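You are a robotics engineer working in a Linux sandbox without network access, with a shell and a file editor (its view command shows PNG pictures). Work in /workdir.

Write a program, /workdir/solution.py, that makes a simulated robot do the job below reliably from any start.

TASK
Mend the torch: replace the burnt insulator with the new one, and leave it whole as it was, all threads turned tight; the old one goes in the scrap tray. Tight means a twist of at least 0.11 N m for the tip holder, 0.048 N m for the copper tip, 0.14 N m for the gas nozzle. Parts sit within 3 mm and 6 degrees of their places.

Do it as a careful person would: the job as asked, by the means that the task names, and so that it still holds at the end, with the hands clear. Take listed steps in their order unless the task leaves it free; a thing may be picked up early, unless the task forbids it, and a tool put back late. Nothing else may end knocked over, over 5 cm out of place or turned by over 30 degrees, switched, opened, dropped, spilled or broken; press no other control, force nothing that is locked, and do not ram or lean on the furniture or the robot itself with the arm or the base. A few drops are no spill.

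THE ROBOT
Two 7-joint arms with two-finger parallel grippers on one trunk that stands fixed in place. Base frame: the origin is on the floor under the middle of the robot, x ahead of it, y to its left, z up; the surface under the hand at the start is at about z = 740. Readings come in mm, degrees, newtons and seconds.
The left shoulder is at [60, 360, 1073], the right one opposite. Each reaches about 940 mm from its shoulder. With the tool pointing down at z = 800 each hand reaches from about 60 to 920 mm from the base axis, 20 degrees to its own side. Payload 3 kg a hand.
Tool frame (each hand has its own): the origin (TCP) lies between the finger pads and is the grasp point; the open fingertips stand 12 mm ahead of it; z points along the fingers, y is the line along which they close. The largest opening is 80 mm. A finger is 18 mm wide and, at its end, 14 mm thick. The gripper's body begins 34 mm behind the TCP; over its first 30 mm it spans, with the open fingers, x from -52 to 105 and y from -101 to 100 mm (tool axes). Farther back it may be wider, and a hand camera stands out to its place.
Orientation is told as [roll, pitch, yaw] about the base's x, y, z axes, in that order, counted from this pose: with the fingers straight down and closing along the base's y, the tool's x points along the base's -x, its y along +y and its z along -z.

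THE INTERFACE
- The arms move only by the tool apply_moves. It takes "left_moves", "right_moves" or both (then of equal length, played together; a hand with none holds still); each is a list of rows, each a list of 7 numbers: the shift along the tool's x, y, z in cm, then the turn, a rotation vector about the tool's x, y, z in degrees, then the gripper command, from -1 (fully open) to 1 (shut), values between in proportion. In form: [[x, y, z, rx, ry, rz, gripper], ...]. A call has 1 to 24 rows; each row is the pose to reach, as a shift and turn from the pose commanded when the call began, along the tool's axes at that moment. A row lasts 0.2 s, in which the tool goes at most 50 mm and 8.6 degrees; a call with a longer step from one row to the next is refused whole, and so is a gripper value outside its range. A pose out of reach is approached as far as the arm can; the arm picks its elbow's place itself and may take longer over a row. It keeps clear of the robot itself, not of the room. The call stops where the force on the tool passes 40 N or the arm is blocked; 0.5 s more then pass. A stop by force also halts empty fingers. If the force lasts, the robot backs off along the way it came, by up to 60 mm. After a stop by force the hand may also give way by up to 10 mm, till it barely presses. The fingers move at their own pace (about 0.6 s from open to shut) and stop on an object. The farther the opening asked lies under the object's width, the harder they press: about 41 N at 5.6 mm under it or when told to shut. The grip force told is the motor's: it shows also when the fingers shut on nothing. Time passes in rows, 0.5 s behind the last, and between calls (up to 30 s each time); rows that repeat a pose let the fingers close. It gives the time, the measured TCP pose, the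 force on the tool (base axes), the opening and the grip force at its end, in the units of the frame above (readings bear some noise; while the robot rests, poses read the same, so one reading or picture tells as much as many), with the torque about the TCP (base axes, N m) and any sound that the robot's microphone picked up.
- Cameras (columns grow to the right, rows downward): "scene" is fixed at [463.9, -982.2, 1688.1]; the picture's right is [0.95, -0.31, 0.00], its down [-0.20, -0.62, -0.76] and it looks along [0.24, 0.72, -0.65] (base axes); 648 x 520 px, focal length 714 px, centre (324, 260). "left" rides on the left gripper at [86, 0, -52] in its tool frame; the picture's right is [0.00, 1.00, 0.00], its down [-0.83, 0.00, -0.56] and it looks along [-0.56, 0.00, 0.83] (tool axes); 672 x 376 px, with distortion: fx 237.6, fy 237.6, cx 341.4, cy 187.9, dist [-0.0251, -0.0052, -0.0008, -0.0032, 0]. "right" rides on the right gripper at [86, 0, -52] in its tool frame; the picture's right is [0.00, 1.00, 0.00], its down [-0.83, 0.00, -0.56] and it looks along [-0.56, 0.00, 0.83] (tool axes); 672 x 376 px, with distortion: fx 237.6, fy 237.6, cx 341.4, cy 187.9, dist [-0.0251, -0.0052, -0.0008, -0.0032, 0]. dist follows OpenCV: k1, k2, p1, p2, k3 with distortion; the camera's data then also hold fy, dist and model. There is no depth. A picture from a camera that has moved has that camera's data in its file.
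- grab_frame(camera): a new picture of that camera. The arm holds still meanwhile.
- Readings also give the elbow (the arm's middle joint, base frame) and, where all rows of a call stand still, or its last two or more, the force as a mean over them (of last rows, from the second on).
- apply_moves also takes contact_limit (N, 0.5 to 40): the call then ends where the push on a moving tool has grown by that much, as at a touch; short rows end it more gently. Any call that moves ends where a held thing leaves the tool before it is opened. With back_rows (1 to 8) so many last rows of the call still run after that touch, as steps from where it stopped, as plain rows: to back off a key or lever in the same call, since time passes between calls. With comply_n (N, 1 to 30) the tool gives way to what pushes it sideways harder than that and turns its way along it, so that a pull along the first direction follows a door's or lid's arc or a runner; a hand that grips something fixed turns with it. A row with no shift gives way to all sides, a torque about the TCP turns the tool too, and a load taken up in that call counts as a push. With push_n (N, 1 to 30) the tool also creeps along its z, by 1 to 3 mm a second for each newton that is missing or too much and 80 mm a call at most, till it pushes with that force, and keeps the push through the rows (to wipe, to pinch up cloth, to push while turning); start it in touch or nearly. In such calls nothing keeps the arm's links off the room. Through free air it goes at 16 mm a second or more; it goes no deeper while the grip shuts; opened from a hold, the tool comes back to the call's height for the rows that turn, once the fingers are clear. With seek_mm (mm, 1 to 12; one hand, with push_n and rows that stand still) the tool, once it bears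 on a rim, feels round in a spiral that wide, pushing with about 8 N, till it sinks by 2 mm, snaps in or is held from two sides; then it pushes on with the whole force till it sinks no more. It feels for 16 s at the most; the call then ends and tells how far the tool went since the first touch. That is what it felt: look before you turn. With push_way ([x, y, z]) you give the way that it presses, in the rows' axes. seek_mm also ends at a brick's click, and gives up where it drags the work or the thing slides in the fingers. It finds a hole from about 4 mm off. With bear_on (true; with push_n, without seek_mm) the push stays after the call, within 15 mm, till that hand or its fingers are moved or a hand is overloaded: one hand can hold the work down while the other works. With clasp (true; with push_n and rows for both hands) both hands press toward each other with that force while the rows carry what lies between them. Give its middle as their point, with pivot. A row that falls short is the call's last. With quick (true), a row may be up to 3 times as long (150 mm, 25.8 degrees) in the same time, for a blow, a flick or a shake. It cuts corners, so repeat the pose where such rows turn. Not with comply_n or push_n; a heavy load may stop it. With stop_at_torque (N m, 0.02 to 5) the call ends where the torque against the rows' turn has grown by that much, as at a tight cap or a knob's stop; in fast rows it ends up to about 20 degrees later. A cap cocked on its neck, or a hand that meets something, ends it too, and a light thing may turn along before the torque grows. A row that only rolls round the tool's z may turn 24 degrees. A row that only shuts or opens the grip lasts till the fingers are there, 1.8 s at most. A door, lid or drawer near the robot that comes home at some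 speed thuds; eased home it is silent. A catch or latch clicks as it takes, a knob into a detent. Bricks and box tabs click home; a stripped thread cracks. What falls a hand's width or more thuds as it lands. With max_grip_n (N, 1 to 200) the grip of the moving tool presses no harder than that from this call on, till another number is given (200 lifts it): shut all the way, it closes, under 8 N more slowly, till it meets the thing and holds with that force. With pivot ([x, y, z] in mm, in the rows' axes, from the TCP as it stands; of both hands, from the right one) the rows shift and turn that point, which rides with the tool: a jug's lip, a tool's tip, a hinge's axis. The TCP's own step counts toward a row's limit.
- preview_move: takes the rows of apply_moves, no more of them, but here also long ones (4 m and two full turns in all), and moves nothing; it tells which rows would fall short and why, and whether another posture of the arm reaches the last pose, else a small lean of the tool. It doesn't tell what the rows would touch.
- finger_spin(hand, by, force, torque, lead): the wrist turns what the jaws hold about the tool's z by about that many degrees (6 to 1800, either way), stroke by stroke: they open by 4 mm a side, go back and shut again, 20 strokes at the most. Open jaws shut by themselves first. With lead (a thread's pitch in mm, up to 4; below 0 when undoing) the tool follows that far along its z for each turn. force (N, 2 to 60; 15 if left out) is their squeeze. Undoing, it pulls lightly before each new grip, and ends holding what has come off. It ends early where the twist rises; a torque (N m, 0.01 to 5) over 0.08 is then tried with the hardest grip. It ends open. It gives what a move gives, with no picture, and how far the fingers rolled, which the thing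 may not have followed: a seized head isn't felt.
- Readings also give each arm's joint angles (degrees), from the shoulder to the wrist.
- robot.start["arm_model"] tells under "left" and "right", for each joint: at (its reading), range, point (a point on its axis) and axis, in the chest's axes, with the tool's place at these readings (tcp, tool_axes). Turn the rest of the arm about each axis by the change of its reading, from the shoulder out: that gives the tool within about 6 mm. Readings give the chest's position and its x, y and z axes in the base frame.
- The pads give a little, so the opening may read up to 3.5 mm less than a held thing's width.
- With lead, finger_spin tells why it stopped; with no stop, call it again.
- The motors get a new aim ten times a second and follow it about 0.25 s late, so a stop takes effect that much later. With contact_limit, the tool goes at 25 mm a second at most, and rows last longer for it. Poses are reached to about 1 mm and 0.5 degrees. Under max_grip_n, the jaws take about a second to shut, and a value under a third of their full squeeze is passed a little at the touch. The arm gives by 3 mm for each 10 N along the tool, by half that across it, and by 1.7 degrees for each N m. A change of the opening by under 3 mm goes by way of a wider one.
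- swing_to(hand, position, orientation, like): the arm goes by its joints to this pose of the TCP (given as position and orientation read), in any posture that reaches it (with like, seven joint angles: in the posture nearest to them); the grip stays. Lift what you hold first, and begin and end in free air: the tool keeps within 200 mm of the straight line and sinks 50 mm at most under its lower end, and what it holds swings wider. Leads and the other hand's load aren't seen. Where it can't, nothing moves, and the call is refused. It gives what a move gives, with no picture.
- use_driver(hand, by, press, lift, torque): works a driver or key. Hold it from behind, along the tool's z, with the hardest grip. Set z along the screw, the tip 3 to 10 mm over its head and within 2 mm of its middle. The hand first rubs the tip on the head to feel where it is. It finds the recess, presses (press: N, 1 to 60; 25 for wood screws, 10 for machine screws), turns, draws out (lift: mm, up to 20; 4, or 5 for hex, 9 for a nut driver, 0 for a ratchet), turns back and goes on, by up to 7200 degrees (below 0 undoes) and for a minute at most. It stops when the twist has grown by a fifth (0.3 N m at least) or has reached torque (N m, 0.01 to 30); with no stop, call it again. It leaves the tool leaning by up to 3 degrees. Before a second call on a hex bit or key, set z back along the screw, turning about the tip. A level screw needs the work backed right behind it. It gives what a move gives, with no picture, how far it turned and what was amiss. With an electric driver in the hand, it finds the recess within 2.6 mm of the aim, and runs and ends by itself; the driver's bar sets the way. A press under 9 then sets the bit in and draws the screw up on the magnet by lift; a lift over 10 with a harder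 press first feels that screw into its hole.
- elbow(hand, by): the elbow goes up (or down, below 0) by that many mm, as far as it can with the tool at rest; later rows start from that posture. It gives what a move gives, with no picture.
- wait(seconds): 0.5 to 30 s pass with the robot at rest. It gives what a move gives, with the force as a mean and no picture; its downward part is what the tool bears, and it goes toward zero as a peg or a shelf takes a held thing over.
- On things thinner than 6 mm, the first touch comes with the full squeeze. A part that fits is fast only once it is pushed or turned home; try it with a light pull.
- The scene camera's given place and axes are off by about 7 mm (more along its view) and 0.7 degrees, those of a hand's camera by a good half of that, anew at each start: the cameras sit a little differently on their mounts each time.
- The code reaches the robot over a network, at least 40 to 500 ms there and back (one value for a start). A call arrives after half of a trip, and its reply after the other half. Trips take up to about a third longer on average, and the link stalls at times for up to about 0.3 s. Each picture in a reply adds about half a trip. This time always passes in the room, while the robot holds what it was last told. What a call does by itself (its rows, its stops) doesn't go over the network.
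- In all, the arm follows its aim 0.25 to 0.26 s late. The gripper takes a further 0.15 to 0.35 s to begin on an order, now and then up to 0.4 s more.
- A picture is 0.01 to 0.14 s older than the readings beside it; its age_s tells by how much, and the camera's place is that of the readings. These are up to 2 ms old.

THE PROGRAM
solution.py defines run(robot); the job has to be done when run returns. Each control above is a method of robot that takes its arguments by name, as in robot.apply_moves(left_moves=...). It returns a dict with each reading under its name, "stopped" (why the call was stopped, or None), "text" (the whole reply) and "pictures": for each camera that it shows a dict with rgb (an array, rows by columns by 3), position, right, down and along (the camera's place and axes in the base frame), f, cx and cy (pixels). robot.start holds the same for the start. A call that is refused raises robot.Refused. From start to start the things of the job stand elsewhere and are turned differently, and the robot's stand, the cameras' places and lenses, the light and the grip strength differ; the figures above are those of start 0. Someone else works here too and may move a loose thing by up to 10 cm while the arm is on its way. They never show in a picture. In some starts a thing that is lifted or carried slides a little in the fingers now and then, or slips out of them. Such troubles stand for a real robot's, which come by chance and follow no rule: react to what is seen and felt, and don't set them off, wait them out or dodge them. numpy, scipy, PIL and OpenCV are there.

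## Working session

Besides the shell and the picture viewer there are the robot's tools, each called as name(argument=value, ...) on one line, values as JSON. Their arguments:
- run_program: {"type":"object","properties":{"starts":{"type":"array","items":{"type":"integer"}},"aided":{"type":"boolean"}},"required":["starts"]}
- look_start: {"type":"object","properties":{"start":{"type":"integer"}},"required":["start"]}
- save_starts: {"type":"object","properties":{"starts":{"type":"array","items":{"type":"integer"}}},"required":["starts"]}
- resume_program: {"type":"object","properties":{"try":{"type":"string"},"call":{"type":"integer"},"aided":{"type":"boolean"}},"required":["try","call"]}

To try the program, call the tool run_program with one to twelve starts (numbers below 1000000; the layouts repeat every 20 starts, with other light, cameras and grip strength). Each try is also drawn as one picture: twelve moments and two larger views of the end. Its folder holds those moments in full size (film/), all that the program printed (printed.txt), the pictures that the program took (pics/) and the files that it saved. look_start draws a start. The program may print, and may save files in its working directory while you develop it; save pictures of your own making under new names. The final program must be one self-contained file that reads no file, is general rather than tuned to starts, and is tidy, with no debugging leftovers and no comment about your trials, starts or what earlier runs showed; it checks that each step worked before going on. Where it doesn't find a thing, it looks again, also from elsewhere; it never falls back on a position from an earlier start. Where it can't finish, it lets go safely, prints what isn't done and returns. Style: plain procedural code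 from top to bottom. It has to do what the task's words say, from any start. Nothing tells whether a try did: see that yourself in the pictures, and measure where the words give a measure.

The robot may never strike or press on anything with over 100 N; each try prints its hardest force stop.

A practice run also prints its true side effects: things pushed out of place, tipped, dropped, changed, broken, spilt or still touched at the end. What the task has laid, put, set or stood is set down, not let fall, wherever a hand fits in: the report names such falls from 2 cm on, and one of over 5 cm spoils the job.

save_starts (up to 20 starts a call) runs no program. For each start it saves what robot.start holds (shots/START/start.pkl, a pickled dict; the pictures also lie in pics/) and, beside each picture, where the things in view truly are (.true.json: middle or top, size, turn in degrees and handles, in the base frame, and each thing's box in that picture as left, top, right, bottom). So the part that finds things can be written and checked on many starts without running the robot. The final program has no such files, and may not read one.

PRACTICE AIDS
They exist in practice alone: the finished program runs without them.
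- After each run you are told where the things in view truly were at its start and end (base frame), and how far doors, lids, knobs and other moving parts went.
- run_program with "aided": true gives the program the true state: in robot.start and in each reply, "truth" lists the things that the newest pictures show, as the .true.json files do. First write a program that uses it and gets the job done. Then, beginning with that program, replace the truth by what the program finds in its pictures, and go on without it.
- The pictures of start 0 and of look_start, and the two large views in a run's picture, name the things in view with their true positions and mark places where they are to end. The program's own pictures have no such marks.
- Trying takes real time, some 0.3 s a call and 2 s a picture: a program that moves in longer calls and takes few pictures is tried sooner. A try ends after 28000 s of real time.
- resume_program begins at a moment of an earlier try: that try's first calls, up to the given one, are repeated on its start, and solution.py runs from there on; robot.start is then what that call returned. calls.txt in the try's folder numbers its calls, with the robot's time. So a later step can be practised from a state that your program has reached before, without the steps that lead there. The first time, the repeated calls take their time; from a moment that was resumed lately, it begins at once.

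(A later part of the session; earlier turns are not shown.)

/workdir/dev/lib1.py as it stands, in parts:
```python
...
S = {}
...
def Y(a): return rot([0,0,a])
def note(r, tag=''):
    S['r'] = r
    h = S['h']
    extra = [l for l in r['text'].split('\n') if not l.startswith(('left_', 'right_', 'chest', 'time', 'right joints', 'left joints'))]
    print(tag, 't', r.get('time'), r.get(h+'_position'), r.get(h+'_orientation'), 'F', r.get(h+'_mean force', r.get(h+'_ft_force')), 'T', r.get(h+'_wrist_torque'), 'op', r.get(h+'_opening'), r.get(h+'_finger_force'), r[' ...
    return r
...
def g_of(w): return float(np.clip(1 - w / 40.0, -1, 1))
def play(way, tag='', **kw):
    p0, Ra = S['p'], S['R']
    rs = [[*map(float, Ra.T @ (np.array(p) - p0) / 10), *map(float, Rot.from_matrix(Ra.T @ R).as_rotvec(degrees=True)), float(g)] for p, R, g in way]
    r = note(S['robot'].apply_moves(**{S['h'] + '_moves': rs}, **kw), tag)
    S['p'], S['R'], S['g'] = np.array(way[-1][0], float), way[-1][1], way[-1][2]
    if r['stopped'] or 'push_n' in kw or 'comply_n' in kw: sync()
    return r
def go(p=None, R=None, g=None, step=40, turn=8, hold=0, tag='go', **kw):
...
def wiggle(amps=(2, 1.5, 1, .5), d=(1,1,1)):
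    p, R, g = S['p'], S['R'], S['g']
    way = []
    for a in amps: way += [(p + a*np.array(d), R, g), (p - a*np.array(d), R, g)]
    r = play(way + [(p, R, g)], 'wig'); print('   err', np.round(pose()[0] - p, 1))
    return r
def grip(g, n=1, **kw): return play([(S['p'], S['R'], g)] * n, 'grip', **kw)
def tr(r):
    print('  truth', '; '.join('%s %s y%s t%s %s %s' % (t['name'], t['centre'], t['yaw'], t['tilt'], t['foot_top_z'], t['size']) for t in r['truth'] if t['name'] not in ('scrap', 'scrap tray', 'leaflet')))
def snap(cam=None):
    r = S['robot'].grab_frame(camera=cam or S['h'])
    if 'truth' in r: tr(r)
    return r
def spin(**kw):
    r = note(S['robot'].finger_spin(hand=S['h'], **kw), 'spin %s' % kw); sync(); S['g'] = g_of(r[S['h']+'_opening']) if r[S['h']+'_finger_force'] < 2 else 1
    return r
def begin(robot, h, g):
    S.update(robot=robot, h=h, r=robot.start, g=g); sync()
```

run_program(starts=[0], aided=true)

```text
start 0: the program ran to its end; ended at 138 s after 19 calls; force stops 0; side effects: tn nozzle is still touched; picture: runs/004_start0/film.png
truly, at the start (base frame, mm): new insulator middle [674.0, -246.0, 746.0], turned 96.0 degrees; gas nozzle middle [760.0, -100.0, 847.0], turned -90.0 degrees; scrap top [766.0, 59.0, 744.0], turned -178.0 degrees; scrap tray middle [766.0, 59.0, 755.0], turned -178.0 degrees
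truly, at the end (base frame, mm): new insulator middle [674.0, -246.0, 746.0], turned 96.0 degrees; gas diffuser middle [760.0, -100.0, 849.0], turned -90.0 degrees; tip holder middle [760.0, -100.0, 844.0], turned -90.0 degrees; copper tip middle [760.0, -100.0, 870.0], turned -90.0 degrees; gas nozzle middle [759.0, -99.0, 949.0], turned 125.0 degrees; burnt insulator middle [760.0, -100.0, 824.0], turned -90.0 degrees; scrap top [766.0, 59.0, 744.0], turned -178.0 degrees; scrap tray middle [766.0, 59.0, 755.0], turned -178.0 degrees; leaflet middle [1011.0, -127.0, 873.0], turned -70.0 degrees
 op 79.9 0.0  
   err [ 0.3 -0.3  0. ]
go t 19.0 [758.1, -101.2, 929.3] [0.0, 0.0, 0.0] F [0.19, 0.07, -0.34] T [0.01, -0.02, -0.02] op 79.9 0.1  
go t 20.6 [760.4, -98.3, 865.4] [0.0, 0.0, 0.0] F [0.1, -1.4, -0.4] T [0.04, -0.02, 0.01] op 44.9 0.1  
wig t 22.2 [759.9, -100.1, 864.9] [0.0, 0.0, 0.0] F [0.1, 1.1, -0.2] T [-0.03, -0.03, -0.03] op 44.9 0.0  
   err [-0.1 -0.1 -0.1]
  truth new insulator [674.0, -246.0, 746.0] y96.0 t0 [740.0, 752.0] [21.0, 20.0, 12.0]; copper tip [760.0, -100.0, 870.0] y-90.0 t0 [853.0, 886.0] [12.0, 12.0, 33.0]; gas nozzle [760.0, -100.0, 847.0] y-90.0 t0 [806.0, 889.0] [29.0, 29.0, 83.0]
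spin {'by': -720, 'lead': -2} t 85.7 [760.6, -100.0, 868.9] [0.3, 0.2, 179.4] F [0.07, -0.04, 0.0] T [0.0, 0.03, 0.0] op 45.2 0.1  ['fingers rolled: -720.0', 'strokes: 6']
  truth new insulator [674.0, -246.0, 746.0] y96.0 t0 [740.0, 752.0] [21.0, 20.0, 12.0]; gas nozzle [760.0, -100.0, 851.0] y-108.0 t0 [810.0, 893.0] [29.0, 29.0, 83.0]
spin {'by': -720, 'lead': -2} t 135.1 [759.4, -100.6, 876.6] [0.6, 0.1, -129.9] F [-0.2, -1.3, -1.6] T [-0.01, 0.0, -0.02] op 27.8 12.5 it has come off its thread and is still held ['fingers rolled: -590.0', 'strokes: 4', 'stopped: it has come off its thread and is still held']
  truth new insulator [674.0, -246.0, 746.0] y96.0 t0 [740.0, 752.0] [21.0, 20.0, 12.0]; gas nozzle [759.0, -101.0, 858.0] y125.0 t1 [816.0, 900.0] [29.0, 29.0, 83.0]
go t 137.7 [758.9, -99.1, 967.4] [0.6, 0.1, -129.9] F [0.1, 1.1, -2.2] T [0.02, 0.05, -0.02] op 27.7 40.3  
  truth new insulator [674.0, -246.0, 746.0] y96.0 t0 [740.0, 752.0] [21.0, 20.0, 12.0]; gas diffuser [760.0, -100.0, 849.0] y-90.0 t0 [842.0, 857.0] [21.0, 20.0, 15.0]; tip holder [760.0, -100.0, 844.0] y-90.0 t0 [830.0, 858.0] [17.0, 20.0, 28.0]; copper tip [760.0, -100.0, 870.0] y-90.0 t0 [853.0, 886.0] [12.0, 12.0, 33.0]; gas nozzle [759.0, -99.0, 949.0] y125.0 t1 [907.0, 991.0] [29.0, 29.0, 83.0]; burnt insulator [760.0, -100.0, 824.0] y-90.0 t0 [818.0, 830.0] [21.0, 20.0, 12.0]
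  truth new insulator [674.0, -246.0, 746.0] y96.0 t0 [740.0, 752.0] [21.0, 20.0, 12.0]; gas diffuser [760.0, -100.0, 849.0] y-90.0 t0 [842.0, 857.0] [21.0, 20.0, 15.0]; tip holder [760.0, -100.0, 844.0] y-90.0 t0 [830.0, 858.0] [17.0, 20.0, 28.0]; copper tip [760.0, -100.0, 870.0] y-90.0 t0 [853.0, 886.0] [12.0, 12.0, 33.0]; gas nozzle [759.0, -99.0, 949.0] y125.0 t1 [907.0, 991.0] [29.0, 29.0, 83.0]; burnt insulator [760.0, -100.0, 824.0] y-90.0 t0 [818.0, 830.0] [21.0, 20.0, 12.0]
```

```bash
cd /workdir/runs/004_start0; head -14 printed.txt | cut -c1-120; cat calls.txt | tail -9; ls pics | grep png | tr '\n' ' '; cat > /workdir/dev/mont.py <<'EOF'
import sys
from PIL import Image
# usage: mont.py out scale cols file[:l,t,r,b[:scale]] ...
out,sc,cols=sys.argv[1],float(sys.argv[2]),int(sys.argv[3])
ims=[]
for a in sys.argv[4:]:
    f,*c=a.split(':'); im=Image.open(f).convert('RGB')
    if c and c[0]: im=im.crop(tuple(map(int,c[0].split(','))))
    s=float(c[1]) if len(c)>1 else sc
    ims.append(im.resize((int(im.width*s),int(im.height*s)),Image.LANCZOS))
w=max(i.width for i in ims);h=max(i.height for i in ims)
W=Image.new('RGB',(w*min(cols,len(ims)),h*((len(ims)+cols-1)//cols)))
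for k,i in enumerate(ims): W.paste(i,((k%cols)*w,(k//cols)*h))
W.save(out)
EOF
P=($(ls pics/*right.png | tail -4)); python3 /workdir/dev/mont.py /tmp/c.png 1.2 2 ${P[0]} ${P[2]} ${P[3]} $(ls pics/*scene.png | tail -1):280,200,420,330:3.4
```

```text
go t 2.2 [602.9, -96.7, 1000.9] [-0.1, 0.1, 0.0] F [0.0, -0.4, 1.0] T [0.0, -0.03, -0.02] op 79.9 0.1  
wig t 4.6 [601.0, -100.5, 1000.3] [0.0, 0.0, 0.0] F [0.1, -0.3, -0.1] T [0.0, 0.03, 0.01] op 79.9 0.0  
   err [ 1.  -0.5  0.3]
go t 6.0 [700.8, -150.0, 948.6] [0.0, 0.1, 0.1] F [-0.2, -0.8, 0.6] T [0.01, 0.0, 0.01] op 79.9 0.0  
wig t 7.6 [699.5, -150.6, 949.2] [0.0, 0.0, 0.0] F [0.0, 0.3, -0.5] T [-0.01, 0.0, 0.01] op 79.9 0.1  
   err [-0.5 -0.6 -0.8]
go t 9.6 [648.8, -49.5, 951.8] [-0.2, -0.1, -0.1] F [0.4, -0.8, 0.5] T [0.03, 0.02, 0.02] op 79.9 0.0  
wig t 12.0 [649.8, -49.6, 948.8] [0.0, 0.0, 0.0] F [-0.3, 1.1, -0.1] T [-0.02, 0.03, -0.01] op 79.9 0.1  
   err [-0.2  0.4 -1.2]
go t 13.8 [699.6, -97.5, 1000.1] [0.0, 0.0, 0.0] F [0.8, 0.4, -0.2] T [-0.02, 0.01, 0.02] op 79.9 0.0  
wig t 16.2 [700.3, -100.3, 1000.0] [0.0, 0.0, 0.0] F [0.5, -0.3, -0.1] T [-0.02, 0.0, -0.02] op 79.9 0.0  
   err [ 0.3 -0.3  0. ]
go t 19.0 [758.1, -101.2, 929.3] [0.0, 0.0, 0.0] F [0.19, 0.07, -0.34] T [0.01, -0.02, -0.02] op 79.9 0.1  
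go t 20.6 [760.4, -98.3, 865.4] [0.0, 0.0, 0.0] F [0.1, -1.4, -0.4] T [0.04, -0.02, 0.01] op 44.9 0.1  
11 22.2 s apply_moves
12 22.3 s grab_frame
13 85.7 s finger_spin
14 85.8 s grab_frame
15 135.1 s finger_spin
16 135.2 s grab_frame
17 137.7 s apply_moves
18 137.8 s grab_frame
19 138.0 s grab_frame
000_left.png 000_right.png 000_scene.png 015_right.png 018_right.png 021_right.png 023_right.png 024_scene.png 
```

View /tmp/c.png

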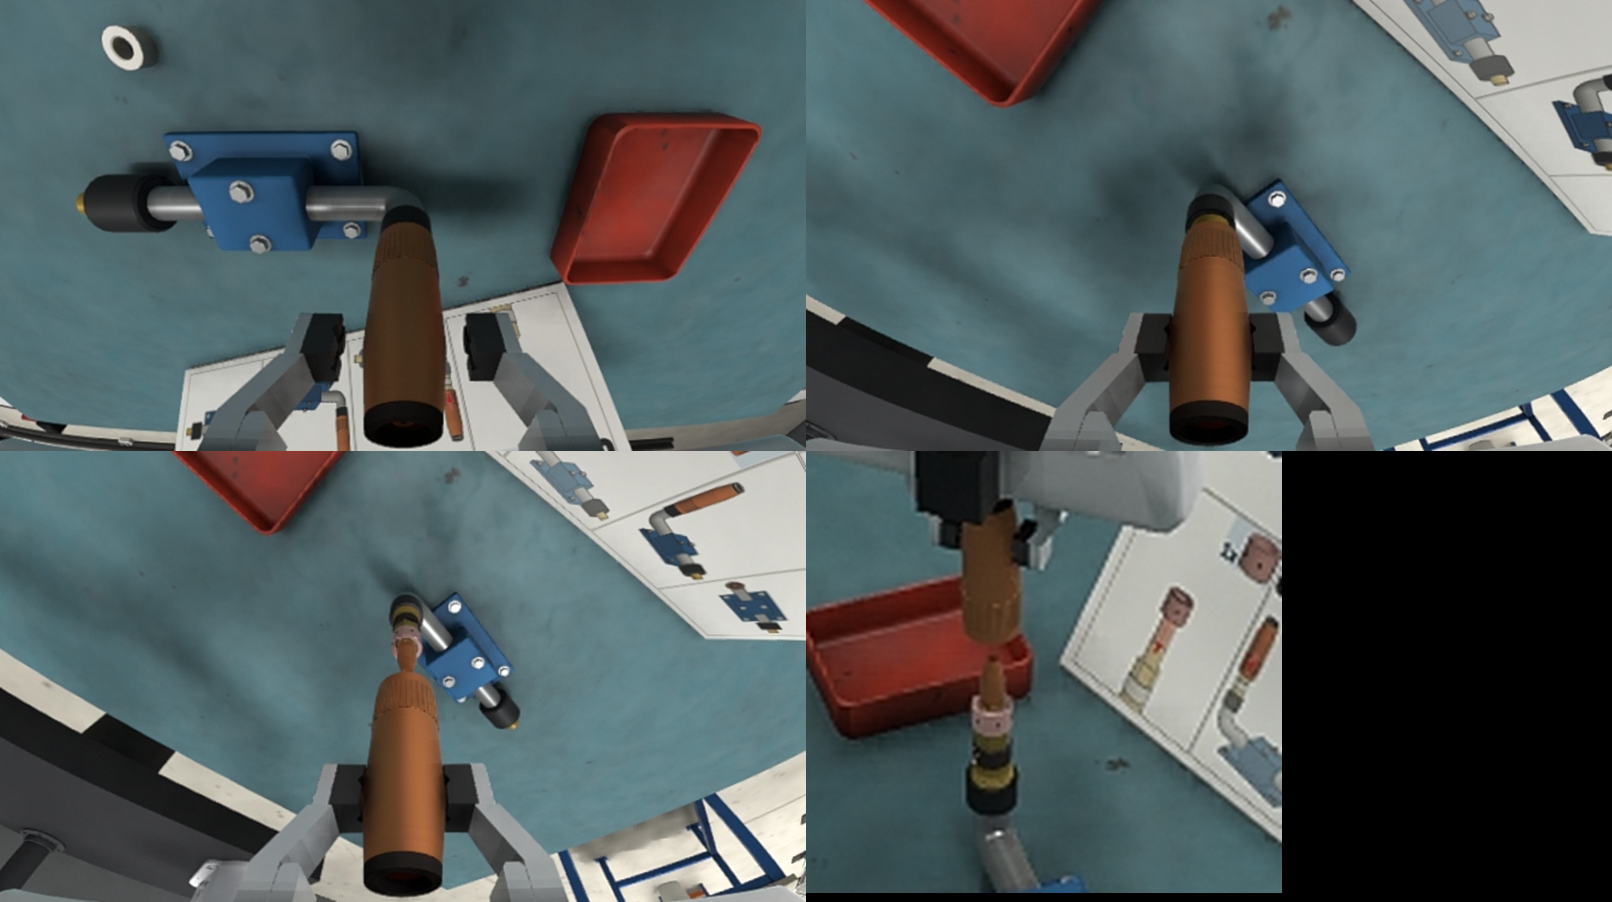

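```bash
cd /workdir/dev; cat > e4.py <<'EOF'
def run(robot):
    begin(robot, 'right', 1)
    go([620,-100,967], Y(-200), turn=20)
    go([620,-100,967], Y(-280), turn=20)
    go([620,-100,967], Y(0), turn=20)
    go([620,-100,810]); wiggle((1,.5))
    go([620,-100,790], step=2, contact_limit=3)
    snap()
    grip(g_of(45), 3)
    go([620,-100,930]); snap()
    go([720,-100,930]); go([720,-100,850]); snap()
    go([720,-100,930]); go([760,-100,930]); go([760,-100,856], g=g_of(32),step=15); wiggle((1,.5)); snap()
    grip(1, 3, max_grip_n=15)
    go([760,-100,910], step=6); snap()
    go([620,-40,910]); go([620,-40,765]); wiggle((1,.5)); go([620,-40,745], step=2, contact_limit=3); snap()
    grip(g_of(35), 3); go([620,-40,930])
    go([720,-100,930]); go([720,-100,850]); snap()
    go([720,-100,930]); go([760,-100,930]); go([760,-100,856], g=g_of(26),step=15); wiggle((1,.5)); snap()
    grip(1, 3, max_grip_n=200); snap()
    for k in range(8):
        go(R=Y(2*k+2), tag='t')
    go(R=Y(90), turn=10); snap()
EOF
sed -i 's/    go(\[620,-100,967\], Y(-200), turn=20)/    go([620,-100,967]); go(R=Y(-200), turn=20); go(R=Y(-280), turn=20); go(R=Y(0), turn=20)/; /Y(-280), turn=20)$/d; /^    go(\[620,-100,967\], Y(0), turn=20)/d' e4.py; head -5 e4.py; cat lib1.py e4.py > ../solution.py
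```

```text
def run(robot):
    begin(robot, 'right', 1)
    go([620,-100,967]); go(R=Y(-200), turn=20); go(R=Y(-280), turn=20); go(R=Y(0), turn=20)
    go([620,-100,810]); wiggle((1,.5))
    go([620,-100,790], step=2, contact_limit=3)
```

resume_program(try="004_start0", call=17, aided=true)

```text
start 0: the program ran to its end; ended at 193 s after 49 calls; force stops 1, the hardest at 40 N; side effects: tn holder is still touched; tn tip is still touched; picture: runs/005_start0/film.png
truly, at the start (base frame, mm): new insulator middle [674.0, -246.0, 746.0], turned 96.0 degrees; gas nozzle middle [760.0, -100.0, 847.0], turned -90.0 degrees; scrap top [766.0, 59.0, 744.0], turned -178.0 degrees; scrap tray middle [766.0, 59.0, 755.0], turned -178.0 degrees
truly, at the end (base frame, mm): new insulator middle [674.0, -246.0, 746.0], turned 96.0 degrees; gas diffuser middle [619.0, -37.0, 747.0], turned -90.0 degrees; tip holder middle [760.0, -100.0, 844.0], turned -1.0 degrees; copper tip middle [760.0, -100.0, 870.0], turned -1.0 degrees; gas nozzle middle [619.0, -102.0, 781.0], turned -105.0 degrees; burnt insulator middle [760.0, -100.0, 824.0], turned -90.0 degrees; scrap top [766.0, 59.0, 744.0], turned -178.0 degrees; scrap tray middle [766.0, 59.0, 755.0], turned -178.0 degrees; leaflet middle [1011.0, -127.0, 873.0], turned -70.0 degrees
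t insulator [760.0, -100.0, 824.0] y-90.0 t0 [818.0, 830.0] [21.0, 20.0, 12.0]
grip t 184.3 [760.1, -99.8, 856.1] [-0.4, 0.4, 0.2] F [0.29, 1.01, 0.31] T [0.0, -0.01, 0.03] op 12.7 41.4  ['stops so far: 1, the hardest at 40 N']
  truth new insulator [674.0, -246.0, 746.0] y96.0 t0 [740.0, 752.0] [21.0, 20.0, 12.0]; gas diffuser [619.0, -37.0, 747.0] y-90.0 t0 [740.0, 755.0] [21.0, 20.0, 15.0]; tip holder [760.0, -100.0, 844.0] y-90.0 t0 [830.0, 858.0] [17.0, 20.0, 28.0]; copper tip [760.0, -100.0, 870.0] y-90.0 t0 [853.0, 886.0] [12.0, 12.0, 33.0]; gas nozzle [619.0, -102.0, 781.0] y-105.0 t0 [740.0, 823.0] [29.0, 29.0, 83.0]; burnt insulator [760.0, -100.0, 824.0] y-90.0 t0 [818.0, 830.0] [21.0, 20.0, 12.0]
t t 185.2 [760.1, -99.8, 856.1] [0.0, 0.3, 1.8] F [0.1, 0.9, 0.1] T [-0.01, 0.0, -0.09] op 12.7 41.1  ['stops so far: 1, the hardest at 40 N']
t t 186.0 [760.1, -99.8, 856.1] [0.0, 0.3, 3.9] F [2.9, 3.0, -0.4] T [0.03, -0.01, -0.02] op 12.7 41.0  ['stops so far: 1, the hardest at 40 N']
t t 186.8 [760.1, -99.8, 856.1] [0.0, 0.3, 6.0] F [-3.4, 1.1, 0.9] T [-0.01, -0.05, -0.05] op 12.7 40.7  ['stops so far: 1, the hardest at 40 N']
t t 187.8 [760.1, -99.8, 856.1] [0.0, 0.3, 8.0] F [2.1, 3.5, 0.6] T [0.02, 0.02, -0.03] op 12.7 41.0  ['stops so far: 1, the hardest at 40 N']
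t t 188.7 [760.1, -99.8, 856.1] [0.0, 0.3, 9.9] F [1.6, 3.3, 0.0] T [0.0, 0.0, -0.01] op 12.7 40.8  ['stops so far: 1, the hardest at 40 N']
t t 189.4 [760.1, -99.8, 856.2] [0.0, 0.3, 11.9] F [2.0, 3.7, -0.2] T [0.02, 0.0, 0.0] op 12.7 40.9  ['stops so far: 1, the hardest at 40 N']
t t 190.3 [760.1, -99.8, 856.2] [0.0, 0.3, 14.0] F [-1.7, -0.6, 0.3] T [-0.02, 0.02, 0.04] op 12.7 40.7  ['stops so far: 1, the hardest at 40 N']
t t 191.1 [760.1, -99.8, 856.2] [0.0, 0.3, 15.9] F [-4.3, 0.0, 3.3] T [0.01, -0.02, 0.0] op 12.7 41.1  ['stops so far: 1, the hardest at 40 N']
go t 193.3 [760.1, -99.9, 856.5] [0.1, 0.1, 89.8] F [0.6, 0.2, 3.2] T [-0.01, 0.0, 0.02] op 12.7 41.1  ['stops so far: 1, the hardest at 40 N']
  truth new insulator [674.0, -246.0, 746.0] y96.0 t0 [740.0, 752.0] [21.0, 20.0, 12.0]; gas diffuser [619.0, -37.0, 747.0] y-90.0 t0 [740.0, 755.0] [21.0, 20.0, 15.0]; tip holder [760.0, -100.0, 844.0] y-1.0 t0 [830.0, 858.0] [17.0, 20.0, 28.0]; copper tip [760.0, -100.0, 870.0] y-1.0 t0 [853.0, 886.0] [12.0, 12.0, 33.0]; gas nozzle [619.0, -102.0, 781.0] y-105.0 t0 [740.0, 823.0] [29.0, 29.0, 83.0]; burnt insulator [760.0, -100.0, 824.0] y-90.0 t0 [818.0, 830.0] [21.0, 20.0, 12.0]
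```

```bash
cd /workdir/dev; sed -i "s/'right joints', 'left joints'))\]/'right joints', 'left joints', 'stops so far'))]/" lib1.py; sed -i "s/'%s %s y%s t%s %s %s' % (t\['name'\], t\['centre'\], t\['yaw'\], t\['tilt'\], t\['foot_top_z'\], t\['size'\])/'%s %s y%d t%s' % (t['name'].split()[0][0] + t['name'].split()[-1][:3], [int(a) for a in t['centre']], t['yaw'], t['tilt'])/" lib1.py; cd /workdir/runs/005_start0; grep -v truth printed.txt | sed "s/\['stops so far.*//" | head -42 | cut -c1-200; ls pics | grep png | tr '\n' ' '; P=($(ls pics/*right.png | tail -9)); python3 /workdir/dev/mont.py /tmp/c.png 1.5 3 $(for p in ${P[@]}; do echo $p:140,76,540,376; done)
```

```text
go t 139.1 [620.5, -101.9, 967.7] [0.6, 0.1, -130.0] F [0.9, 0.0, -1.8] T [0.04, 0.03, 0.02] op 27.9 41.2  
go t 140.6 [619.8, -101.3, 967.4] [0.0, 0.0, 160.5] F [-0.6, 0.8, -0.7] T [-0.02, 0.01, -0.01] op 27.9 40.7  
go t 142.3 [619.9, -100.9, 966.2] [-0.1, 0.2, 80.1] F [0.0, 0.0, -1.7] T [0.02, 0.01, 0.01] op 27.9 40.5  
go t 144.1 [619.2, -100.0, 966.8] [0.1, 0.0, 0.7] F [0.7, 0.0, -1.2] T [-0.03, 0.0, 0.0] op 27.9 40.3  
go t 145.7 [620.1, -103.8, 808.1] [0.1, -0.1, 0.1] F [0.1, 0.2, -1.4] T [-0.03, 0.01, 0.04] op 27.9 40.5  
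wig t 147.3 [620.4, -101.7, 809.5] [0.1, 0.0, 0.1] F [-0.5, -0.4, -1.9] T [0.02, 0.0, -0.02] op 27.9 40.2  
   err [ 0.4 -1.7 -0.5]
go t 149.3 [620.8, -102.4, 799.9] [0.1, -0.1, 0.1] F [-0.4, 0.0, -0.2] T [-0.01, 0.01, 0.01] op 27.9 40.3 stopped in row 7 (right hand): the force on the tool changed by as much as was asked; the comm
grip t 151.0 [619.9, -102.3, 800.1] [0.1, -0.1, 0.1] F [0.07, -0.07, -0.08] T [-0.02, 0.01, -0.06] op 44.7 0.2  
go t 152.4 [617.2, -101.4, 929.1] [0.1, -0.1, 0.1] F [0.8, -0.2, -0.3] T [-0.01, 0.05, 0.02] op 44.7 0.0  
go t 153.8 [719.6, -101.3, 927.6] [0.0, 0.1, 0.2] F [0.0, 0.1, -0.2] T [-0.06, -0.03, 0.0] op 44.7 0.1  
go t 154.8 [717.2, -98.9, 848.4] [0.1, -0.1, 0.1] F [0.0, 0.0, 1.0] T [0.02, -0.04, 0.0] op 44.7 0.0  
go t 156.0 [717.5, -98.2, 929.4] [0.1, -0.1, 0.1] F [-0.2, -0.4, -1.0] T [0.03, -0.01, -0.01] op 44.7 0.1  
go t 156.9 [757.1, -98.3, 930.5] [0.0, 0.0, 0.1] F [0.3, 0.0, 1.0] T [-0.01, 0.02, 0.05] op 44.7 0.1  
go t 158.6 [759.4, -98.6, 856.9] [0.1, 0.0, 0.1] F [-0.7, -0.2, 0.2] T [-0.03, 0.02, -0.01] op 31.9 0.1  
wig t 160.2 [759.4, -98.4, 856.5] [0.1, -0.1, 0.1] F [-0.2, -0.5, 0.2] T [0.02, 0.0, -0.01] op 31.9 0.0  
   err [-0.6  1.6  0.5]
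grip t 162.6 [759.3, -99.1, 856.3] [0.0, -0.1, 0.0] F [0.13, -0.4, 0.02] T [0.04, 0.01, 0.02] op 20.1 11.8  
go t 164.9 [759.7, -98.8, 910.9] [0.0, -0.1, 0.1] F [0.9, 0.0, 0.6] T [0.02, 0.0, 0.02] op 20.1 12.3  
go t 167.3 [619.0, -38.7, 911.5] [0.0, -0.2, 0.0] F [-0.3, 0.5, 0.0] T [0.0, 0.01, 0.0] op 20.1 11.9  
go t 168.8 [617.4, -37.0, 788.8] [-0.2, 0.0, 0.0] F [-0.5, 0.4, 2.1] T [-0.05, -0.03, 0.02] op 20.1 12.3 stopped in row 4 (right hand): the force on the tool passed its limit at 40 N (the readings are
wig t 170.6 [617.8, -37.2, 789.1] [-0.1, 0.0, 0.1] F [0.4, -0.9, 1.2] T [-0.1, 0.04, 0.03] op 20.1 11.9  
   err [ 0.4 -0.2  0.3]
go t 171.7 [617.8, -37.2, 788.9] [-0.2, -0.1, 0.1] F [-0.1, 1.8, 1.6] T [-0.03, -0.01, 0.02] op 20.1 12.4 stopped in row 3 (right hand): the force on the tool changed by as much as was asked; the comm
grip t 173.7 [617.8, -37.3, 788.8] [-0.1, -0.1, 0.0] F [-0.24, 0.03, 0.08] T [0.03, 0.01, 0.02] op 35.4 0.0  
go t 175.1 [616.6, -43.5, 929.9] [-0.2, 0.1, 0.1] F [0.1, -1.1, 0.1] T [0.05, 0.01, -0.01] op 35.4 0.0  
go t 176.3 [717.0, -101.4, 928.4] [-0.2, 0.4, 0.2] F [0.2, 0.5, 0.1] T [-0.06, -0.03, 0.01] op 35.4 0.2  
go t 177.3 [715.6, -99.0, 849.0] [-0.3, 0.2, 0.1] F [0.5, 0.2, 0.8] T [-0.07, -0.04, -0.03] op 35.4 0.0  
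go t 178.5 [717.6, -102.3, 931.2] [-0.3, 0.2, 0.1] F [0.5, 0.3, -0.8] T [0.0, 0.03, -0.02] op 35.4 0.0  
go t 179.3 [759.3, -100.1, 932.7] [-0.2, 0.3, 0.1] F [-0.1, -1.3, -0.1] T [0.0, -0.01, -0.04] op 35.4 0.3  
go t 180.9 [760.2, -100.9, 855.5] [-0.4, 0.4, 0.2] F [0.0, 0.7, 0.5] T [-0.03, -0.02, -0.02] op 26.5 0.1  
wig t 182.5 [760.0, -100.6, 855.4] [-0.3, 0.5, 0.2] F [-0.8, -0.4, 0.2] T [0.01, 0.0, -0.02] op 26.5 0.1  
   err [ 0.  -0.6 -0.6]
grip t 184.3 [760.1, -99.8, 856.1] [-0.4, 0.4, 0.2] F [0.29, 1.01, 0.31] T [0.0, -0.01, 0.03] op 12.7 41.4  
t t 185.2 [760.1, -99.8, 856.1] [0.0, 0.3, 1.8] F [0.1, 0.9, 0.1] T [-0.01, 0.0, -0.09] op 12.7 41.1  
t t 186.0 [760.1, -99.8, 856.1] [0.0, 0.3, 3.9] F [2.9, 3.0, -0.4] T [0.03, -0.01, -0.02] op 12.7 41.0  
t t 186.8 [760.1, -99.8, 856.1] [0.0, 0.3, 6.0] F [-3.4, 1.1, 0.9] T [-0.01, -0.05, -0.05] op 12.7 40.7  
t t 187.8 [760.1, -99.8, 856.1] [0.0, 0.3, 8.0] F [2.1, 3.5, 0.6] T [0.02, 0.02, -0.03] op 12.7 41.0  
t t 188.7 [760.1, -99.8, 856.1] [0.0, 0.3, 9.9] F [1.6, 3.3, 0.0] T [0.0, 0.0, -0.01] op 12.7 40.8  
t t 189.4 [760.1, -99.8, 856.2] [0.0, 0.3, 11.9] F [2.0, 3.7, -0.2] T [0.02, 0.0, 0.0] op 12.7 40.9  
t t 190.3 [760.1, -99.8, 856.2] [0.0, 0.3, 14.0] F [-1.7, -0.6, 0.3] T [-0.02, 0.02, 0.04] op 12.7 40.7  
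t t 191.1 [760.1, -99.8, 856.2] [0.0, 0.3, 15.9] F [-4.3, 0.0, 3.3] T [0.01, -0.02, 0.0] op 12.7 41.1  
032_right.png 036_right.png 039_right.png 045_right.png 048_right.png 054_right.png 059_right.png 065_right.png 067_right.png 078_right.png 
```

View /tmp/c.png

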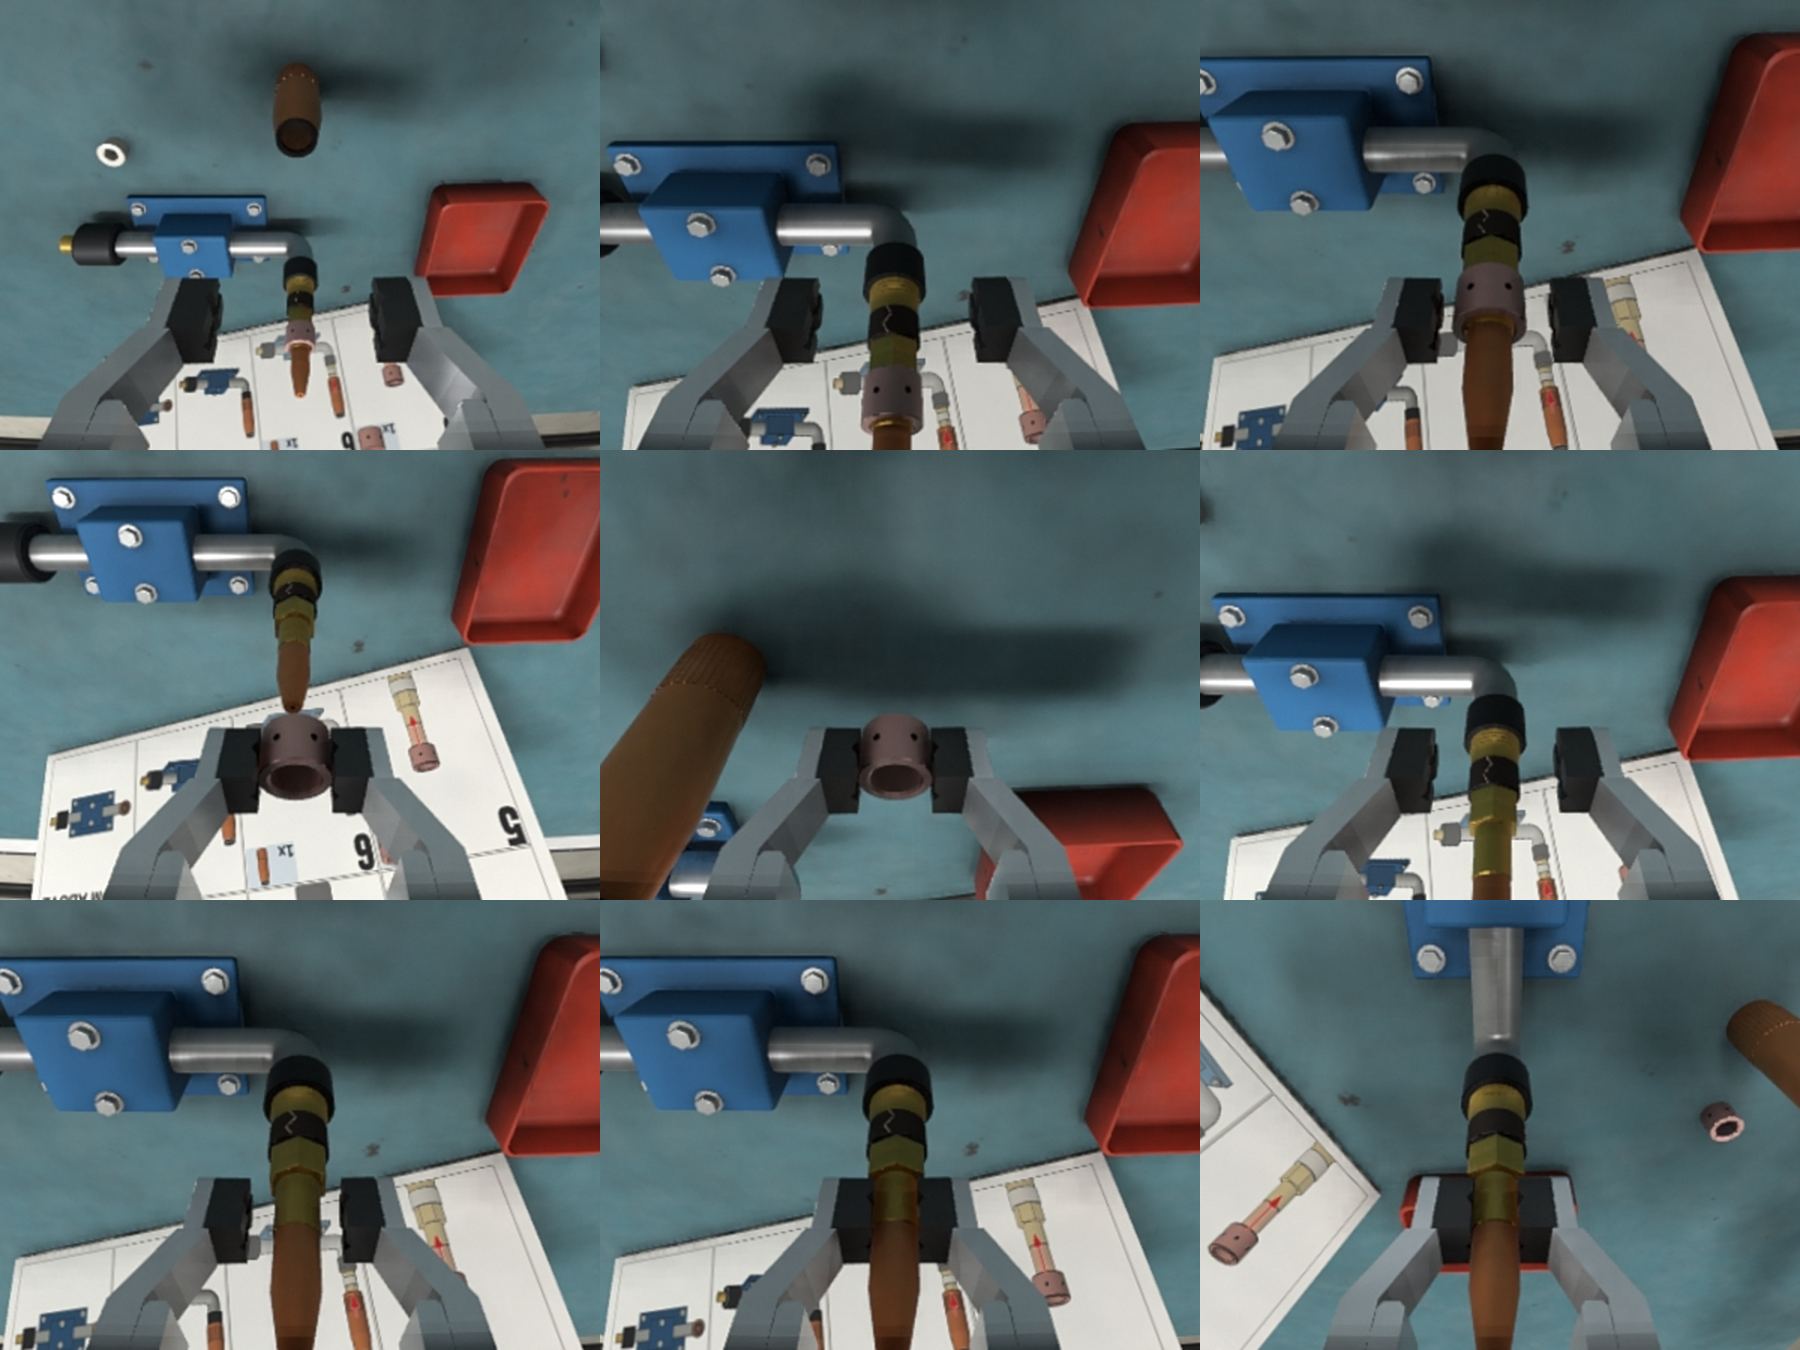

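```bash
cd /workdir/runs/005_start0; grep -o "stopped in row.*" printed.txt | cut -c1-600 | head -2; cd /workdir/dev; cat > e5.py <<'EOF'
def stroke(a0, a1, dz, gopen, gshut=1, turn=22, **kw):
    """open, go to a0, shut, turn to a1 rising by dz"""
    p = S['p'].copy(); now = S['yaw']
    way = [(p, Y(now), gopen)] * 2
    n = int(np.ceil(abs(a0 - now) / turn))
    way += [(p, Y(now + (a0 - now) * k / n), gopen) for k in range(1, n + 1)]
    way += [(p, Y(a0), gshut)] * 2
    n = int(np.ceil(abs(a1 - a0) / turn))
    way += [(p + [0, 0, dz * k / n], Y(a0 + (a1 - a0) * k / n), gshut) for k in range(1, n + 1)]
    S['yaw'] = a1
    return play(way, 'stroke', **kw)
def run(robot):
    begin(robot, 'right', 1)
    S['R'] = Y(90); S['p'] = np.array([760,-100,856.3])
    go(R=Y(60), turn=10); S['yaw'] = 60
    for i in range(14):
        stroke(-60, 60, 1/3, g_of(21))
        p = S['p'].copy()
        r = go(p + [0,0,2.5], step=1.5, hold=2, tag='pull')
        if r['right_mean force'][2] > -3:
            break
        go(p)
        if i % 3 == 2: snap()
    snap()
    go(S['p'] + [0,0,40], step=8); snap()
    go([720,-100,900]); snap()
EOF
cat lib1.py e5.py > ../solution.py
```

```text
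stopped in row 7 (right hand): the force on the tool changed by as much as was asked; the commanded pose now lies on the row's line, as far along as the tool got ["stopped in row 7 (right hand): the force on the tool changed by as much as was asked; the commanded pose now lies on the row's line, as far along as the tool got"]
stopped in row 4 (right hand): the force on the tool passed its limit at 40 N (the readings are from after the stop); the commanded pose is now the measured one ['stops so far: 1, the hardest at 40 N', 'stopped in row 4 (right hand): the force on the tool passed its limit at 40 N (the readings are from after the stop); the commanded pose is now the measured one']
```

resume_program(try="005_start0", call=49, aided=true)

```text
start 0: the program ran to its end; ended at 187 s after 8 calls; force stops 2, the hardest at 44 N; side effects: tn tip is still touched; picture: runs/006_start0/film.png
truly, at the start (base frame, mm): new insulator middle [674.0, -246.0, 746.0], turned 96.0 degrees; gas nozzle middle [760.0, -100.0, 847.0], turned -90.0 degrees; scrap top [766.0, 59.0, 744.0], turned -178.0 degrees; scrap tray middle [766.0, 59.0, 755.0], turned -178.0 degrees
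truly, at the end (base frame, mm): new insulator middle [674.0, -246.0, 746.0], turned 96.0 degrees; gas diffuser middle [619.0, -37.0, 747.0], turned -90.0 degrees; tip holder middle [760.0, -100.0, 844.0], turned -87.0 degrees; copper tip middle [760.0, -100.0, 870.0], turned -87.0 degrees; gas nozzle middle [619.0, -102.0, 781.0], turned -105.0 degrees; burnt insulator middle [760.0, -100.0, 824.0], turned -90.0 degrees; scrap top [766.0, 59.0, 744.0], turned -178.0 degrees; scrap tray middle [766.0, 59.0, 755.0], turned -178.0 degrees; leaflet middle [1011.0, -127.0, 873.0], turned -70.0 degrees
go t 178.8 [719.3, -100.3, 850.0] [-0.1, -0.2, -30.0] F [0.6, 0.2, 0.5] T [-0.02, -0.01, 0.0] op 20.4 0.0  
stroke t 181.3 [720.6, -99.6, 851.8] [-0.1, -0.1, -117.7] F [0.3, -1.7, 0.8] T [0.04, -0.02, -0.07] op 21.2 0.0  ['right hand out of reach, approached as far as the arm can: row 7 (row 7: the arm would meet the other arm; short by 0.0 mm and 13.0 degrees)']
pull t 182.7 [720.7, -99.5, 852.5] [0.0, -0.1, -117.7] F [-0.11, 0.2, -0.1] T [-0.02, 0.02, 0.0] op 3.7 0.0  
  truth nins [674, -246, 746] y96 t0; gdif [619, -37, 747] y-90 t0; thol [760, -100, 844] y-34 t0; ctip [760, -100, 870] y-34 t0; gnoz [619, -102, 781] y-105 t0; bins [760, -100, 824] y-90 t0
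go t 184.5 [719.7, -100.1, 892.3] [0.1, -0.1, -117.7] F [-0.3, -0.8, 0.9] T [0.0, 0.0, 0.0] op 0.1 27.4  
  truth nins [674, -246, 746] y96 t0; gdif [619, -37, 747] y-90 t0; thol [760, -100, 844] y-34 t0; ctip [760, -100, 870] y-34 t0; gnoz [619, -102, 781] y-105 t0; bins [760, -100, 824] y-90 t0
go t 186.4 [743.8, -93.9, 893.7] [-1.3, -0.9, -117.5] F [-3.3, 3.5, 2.0] T [0.03, -0.02, 0.07] op 0.1 0.0 stopped in row 2 (right hand): the force on the tool passed its limit at 44 N (the readings are from after the stop); the commanded pose is now the measured one ['stopped in row 2 (right hand): the force on the tool passed its limit at 44 N (the readings are from after the stop); the commanded pose is now the measured one']
  truth nins [674, -246, 746] y96 t0; gdif [619, -37, 747] y-90 t0; thol [760, -100, 844] y-87 t0; ctip [760, -100, 870] y-87 t0; gnoz [619, -102, 781] y-105 t0; bins [760, -100, 824] y-90 t0
```

```bash
cd /workdir/runs/006_start0; cut -c1-170 printed.txt | head -24
```

```text
go t 178.8 [719.3, -100.3, 850.0] [-0.1, -0.2, -30.0] F [0.6, 0.2, 0.5] T [-0.02, -0.01, 0.0] op 20.4 0.0  
stroke t 181.3 [720.6, -99.6, 851.8] [-0.1, -0.1, -117.7] F [0.3, -1.7, 0.8] T [0.04, -0.02, -0.07] op 21.2 0.0  ['right hand out of reach, approached as far as the arm c
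pull t 182.7 [720.7, -99.5, 852.5] [0.0, -0.1, -117.7] F [-0.11, 0.2, -0.1] T [-0.02, 0.02, 0.0] op 3.7 0.0  
  truth nins [674, -246, 746] y96 t0; gdif [619, -37, 747] y-90 t0; thol [760, -100, 844] y-34 t0; ctip [760, -100, 870] y-34 t0; gnoz [619, -102, 781] y-105 t0; bins [76
go t 184.5 [719.7, -100.1, 892.3] [0.1, -0.1, -117.7] F [-0.3, -0.8, 0.9] T [0.0, 0.0, 0.0] op 0.1 27.4  
  truth nins [674, -246, 746] y96 t0; gdif [619, -37, 747] y-90 t0; thol [760, -100, 844] y-34 t0; ctip [760, -100, 870] y-34 t0; gnoz [619, -102, 781] y-105 t0; bins [76
go t 186.4 [743.8, -93.9, 893.7] [-1.3, -0.9, -117.5] F [-3.3, 3.5, 2.0] T [0.03, -0.02, 0.07] op 0.1 0.0 stopped in row 2 (right hand): the force on the tool passed its 
  truth nins [674, -246, 746] y96 t0; gdif [619, -37, 747] y-90 t0; thol [760, -100, 844] y-87 t0; ctip [760, -100, 870] y-87 t0; gnoz [619, -102, 781] y-105 t0; bins [76
```

```bash
cd /workdir/runs/005_start0; tail -3 calls.txt
```

```text
64 191.1 s apply_moves
65 193.3 s apply_moves
66 193.4 s grab_frame
```

resume_program(try="005_start0", call=65, aided=true)

```text
start 0: the program ran to its end; ended at 220 s after 14 calls; force stops 0; side effects: none; picture: runs/007_start0/film.png
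truly, at the start (base frame, mm): new insulator middle [674.0, -246.0, 746.0], turned 96.0 degrees; gas nozzle middle [760.0, -100.0, 847.0], turned -90.0 degrees; scrap top [766.0, 59.0, 744.0], turned -178.0 degrees; scrap tray middle [766.0, 59.0, 755.0], turned -178.0 degrees
truly, at the end (base frame, mm): new insulator middle [674.0, -246.0, 746.0], turned 96.0 degrees; gas diffuser middle [619.0, -37.0, 747.0], turned -90.0 degrees; tip holder middle [760.0, -100.0, 846.0], turned -31.0 degrees; copper tip middle [760.0, -100.0, 871.0], turned -31.0 degrees; gas nozzle middle [619.0, -102.0, 781.0], turned -105.0 degrees; burnt insulator middle [760.0, -100.0, 824.0], turned -90.0 degrees; scrap top [766.0, 59.0, 744.0], turned -178.0 degrees; scrap tray middle [766.0, 59.0, 755.0], turned -178.0 degrees; leaflet middle [1011.0, -127.0, 873.0], turned -70.0 degrees
go t 194.5 [760.1, -99.9, 856.2] [0.1, 0.1, 59.8] F [-2.8, 0.4, 3.9] T [0.03, -0.02, 0.02] op 12.5 41.7  
stroke t 199.9 [760.2, -99.7, 855.9] [0.0, 0.2, 60.2] F [-1.6, 3.0, 1.6] T [-0.03, 0.04, 0.01] op 12.0 41.1  
pull t 201.4 [760.2, -99.7, 855.9] [0.0, 0.2, 60.2] F [-2.56, 0.95, -3.24] T [0.03, -0.05, 0.02] op 12.0 41.2  
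go t 202.2 [760.2, -99.7, 855.9] [0.0, 0.2, 60.1] F [-5.3, -2.2, 0.5] T [0.04, 0.0, 0.02] op 12.0 40.8  
stroke t 207.8 [760.5, -99.0, 856.8] [0.0, 0.3, 60.3] F [2.9, 2.2, 1.1] T [-0.04, -0.02, 0.02] op 12.0 40.8  
pull t 209.2 [760.5, -99.0, 856.8] [0.0, 0.3, 60.3] F [3.71, 2.99, -3.51] T [0.01, -0.05, 0.02] op 12.0 41.4  
go t 210.0 [760.5, -99.0, 856.8] [0.0, 0.3, 60.3] F [2.1, 2.3, -0.8] T [-0.03, 0.02, 0.0] op 12.0 40.9  
stroke t 215.0 [760.3, -99.5, 857.5] [0.0, 0.2, 60.3] F [1.5, 3.1, 2.2] T [-0.02, 0.05, 0.02] op 12.1 40.7  
pull t 216.4 [760.3, -99.5, 857.5] [0.0, 0.2, 60.2] F [2.57, 3.39, -1.4] T [0.0, -0.03, 0.02] op 12.1 40.9  
  truth nins [674, -246, 746] y96 t0; gdif [619, -37, 747] y-90 t0; thol [760, -100, 846] y-30 t0; ctip [760, -100, 871] y-30 t0; gnoz [619, -102, 781] y-105 t0; bins [760, -100, 824] y-90 t0
go t 218.9 [763.1, -99.7, 909.1] [-0.3, -0.1, 60.1] F [-0.2, 0.4, -0.2] T [0.02, 0.02, 0.04] op 0.0 30.6 stopped in row 5 (right hand): the held thing left the tool; the commanded pose is now the measured one ['stopped in row 5 (right hand): the held thing left the tool; the commanded pose is now the measured one']
  truth nins [674, -246, 746] y96 t0; gdif [619, -37, 747] y-90 t0; thol [760, -100, 846] y-31 t0; ctip [760, -100, 871] y-31 t0; gnoz [619, -102, 781] y-105 t0; bins [760, -100, 824] y-90 t0
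go t 219.8 [762.6, -99.9, 909.1] [-0.2, -0.1, 60.0] F [-0.7, -0.4, -0.6] T [0.02, 0.01, 0.0] op 0.0 31.4 stopped in row 1 (right hand): the held thing left the tool; the commanded pose is now the measured one ['stopped in row 1 (right hand): the held thing left the tool; the commanded pose is now the measured one']
  truth nins [674, -246, 746] y96 t0; gdif [619, -37, 747] y-90 t0; thol [760, -100, 846] y-31 t0; ctip [760, -100, 871] y-31 t0; gnoz [619, -102, 781] y-105 t0; bins [760, -100, 824] y-90 t0
```

```bash
cd /workdir/runs/007_start0; cut -c1-150 printed.txt | head -20
```

```text
go t 194.5 [760.1, -99.9, 856.2] [0.1, 0.1, 59.8] F [-2.8, 0.4, 3.9] T [0.03, -0.02, 0.02] op 12.5 41.7  
stroke t 199.9 [760.2, -99.7, 855.9] [0.0, 0.2, 60.2] F [-1.6, 3.0, 1.6] T [-0.03, 0.04, 0.01] op 12.0 41.1  
pull t 201.4 [760.2, -99.7, 855.9] [0.0, 0.2, 60.2] F [-2.56, 0.95, -3.24] T [0.03, -0.05, 0.02] op 12.0 41.2  
go t 202.2 [760.2, -99.7, 855.9] [0.0, 0.2, 60.1] F [-5.3, -2.2, 0.5] T [0.04, 0.0, 0.02] op 12.0 40.8  
stroke t 207.8 [760.5, -99.0, 856.8] [0.0, 0.3, 60.3] F [2.9, 2.2, 1.1] T [-0.04, -0.02, 0.02] op 12.0 40.8  
pull t 209.2 [760.5, -99.0, 856.8] [0.0, 0.3, 60.3] F [3.71, 2.99, -3.51] T [0.01, -0.05, 0.02] op 12.0 41.4  
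go t 210.0 [760.5, -99.0, 856.8] [0.0, 0.3, 60.3] F [2.1, 2.3, -0.8] T [-0.03, 0.02, 0.0] op 12.0 40.9  
stroke t 215.0 [760.3, -99.5, 857.5] [0.0, 0.2, 60.3] F [1.5, 3.1, 2.2] T [-0.02, 0.05, 0.02] op 12.1 40.7  
pull t 216.4 [760.3, -99.5, 857.5] [0.0, 0.2, 60.2] F [2.57, 3.39, -1.4] T [0.0, -0.03, 0.02] op 12.1 40.9  
  truth nins [674, -246, 746] y96 t0; gdif [619, -37, 747] y-90 t0; thol [760, -100, 846] y-30 t0; ctip [760, -100, 871] y-30 t0; gnoz [619, -102, 781
go t 218.9 [763.1, -99.7, 909.1] [-0.3, -0.1, 60.1] F [-0.2, 0.4, -0.2] T [0.02, 0.02, 0.04] op 0.0 30.6 stopped in row 5 (right hand): the held thing
  truth nins [674, -246, 746] y96 t0; gdif [619, -37, 747] y-90 t0; thol [760, -100, 846] y-31 t0; ctip [760, -100, 871] y-31 t0; gnoz [619, -102, 781
go t 219.8 [762.6, -99.9, 909.1] [-0.2, -0.1, 60.0] F [-0.7, -0.4, -0.6] T [0.02, 0.01, 0.0] op 0.0 31.4 stopped in row 1 (right hand): the held thing
  truth nins [674, -246, 746] y96 t0; gdif [619, -37, 747] y-90 t0; thol [760, -100, 846] y-31 t0; ctip [760, -100, 871] y-31 t0; gnoz [619, -102, 781
```

```bash
cd /workdir/runs/007_start0; tail -8 calls.txt; cd /workdir/dev; cat > e6.py <<'EOF'
def run(robot):
    begin(robot, 'right', 1)
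    S['R'] = Y(60); S['p'] = np.array([760,-100,857.3])
    go(S['p'])
    for i in range(4):
        r = spin(by=-720, lead=-1.25); snap()
        if r['right_finger_force'] > 2: break
    grip(1,2)
    go(S['p'] + [0,0,30], step=6); snap()
    go([700,-100,900]); 
    a=S['r']['right_orientation'][2]
    if a < -60: go(R=Y(170), turn=20)
    go(R=Y(80), turn=20); go(R=Y(0), turn=20); go([720,-100,880]); snap()
    go([700,-100,900]); go([620,-300,900]); go([620,-300,780]); wiggle((1,.5)); go([620,-300,755], step=2, contact_limit=3); snap()
    grip(g_of(30),3); go(S['p']+[0,0,60], step=15); go([620,-300,900]); snap()
    go([760,-100,900]); go([760,-100,832], g=g_of(32), step=15); wiggle((1,.5)); snap()
    grip(1,3, max_grip_n=20)
    for k in range(5): go(S['p']+[0,0,3], step=3)
    go(S['p']+[0,0,20], step=5); snap()
    go([730,-100,860]); snap()
EOF
cat lib1.py e6.py > ../solution.py
```

```text
72 210.0 s apply_moves
73 215.0 s apply_moves
74 216.4 s apply_moves
75 216.5 s grab_frame
76 218.9 s apply_moves
77 219.0 s grab_frame
78 219.8 s apply_moves
79 219.9 s grab_frame
```

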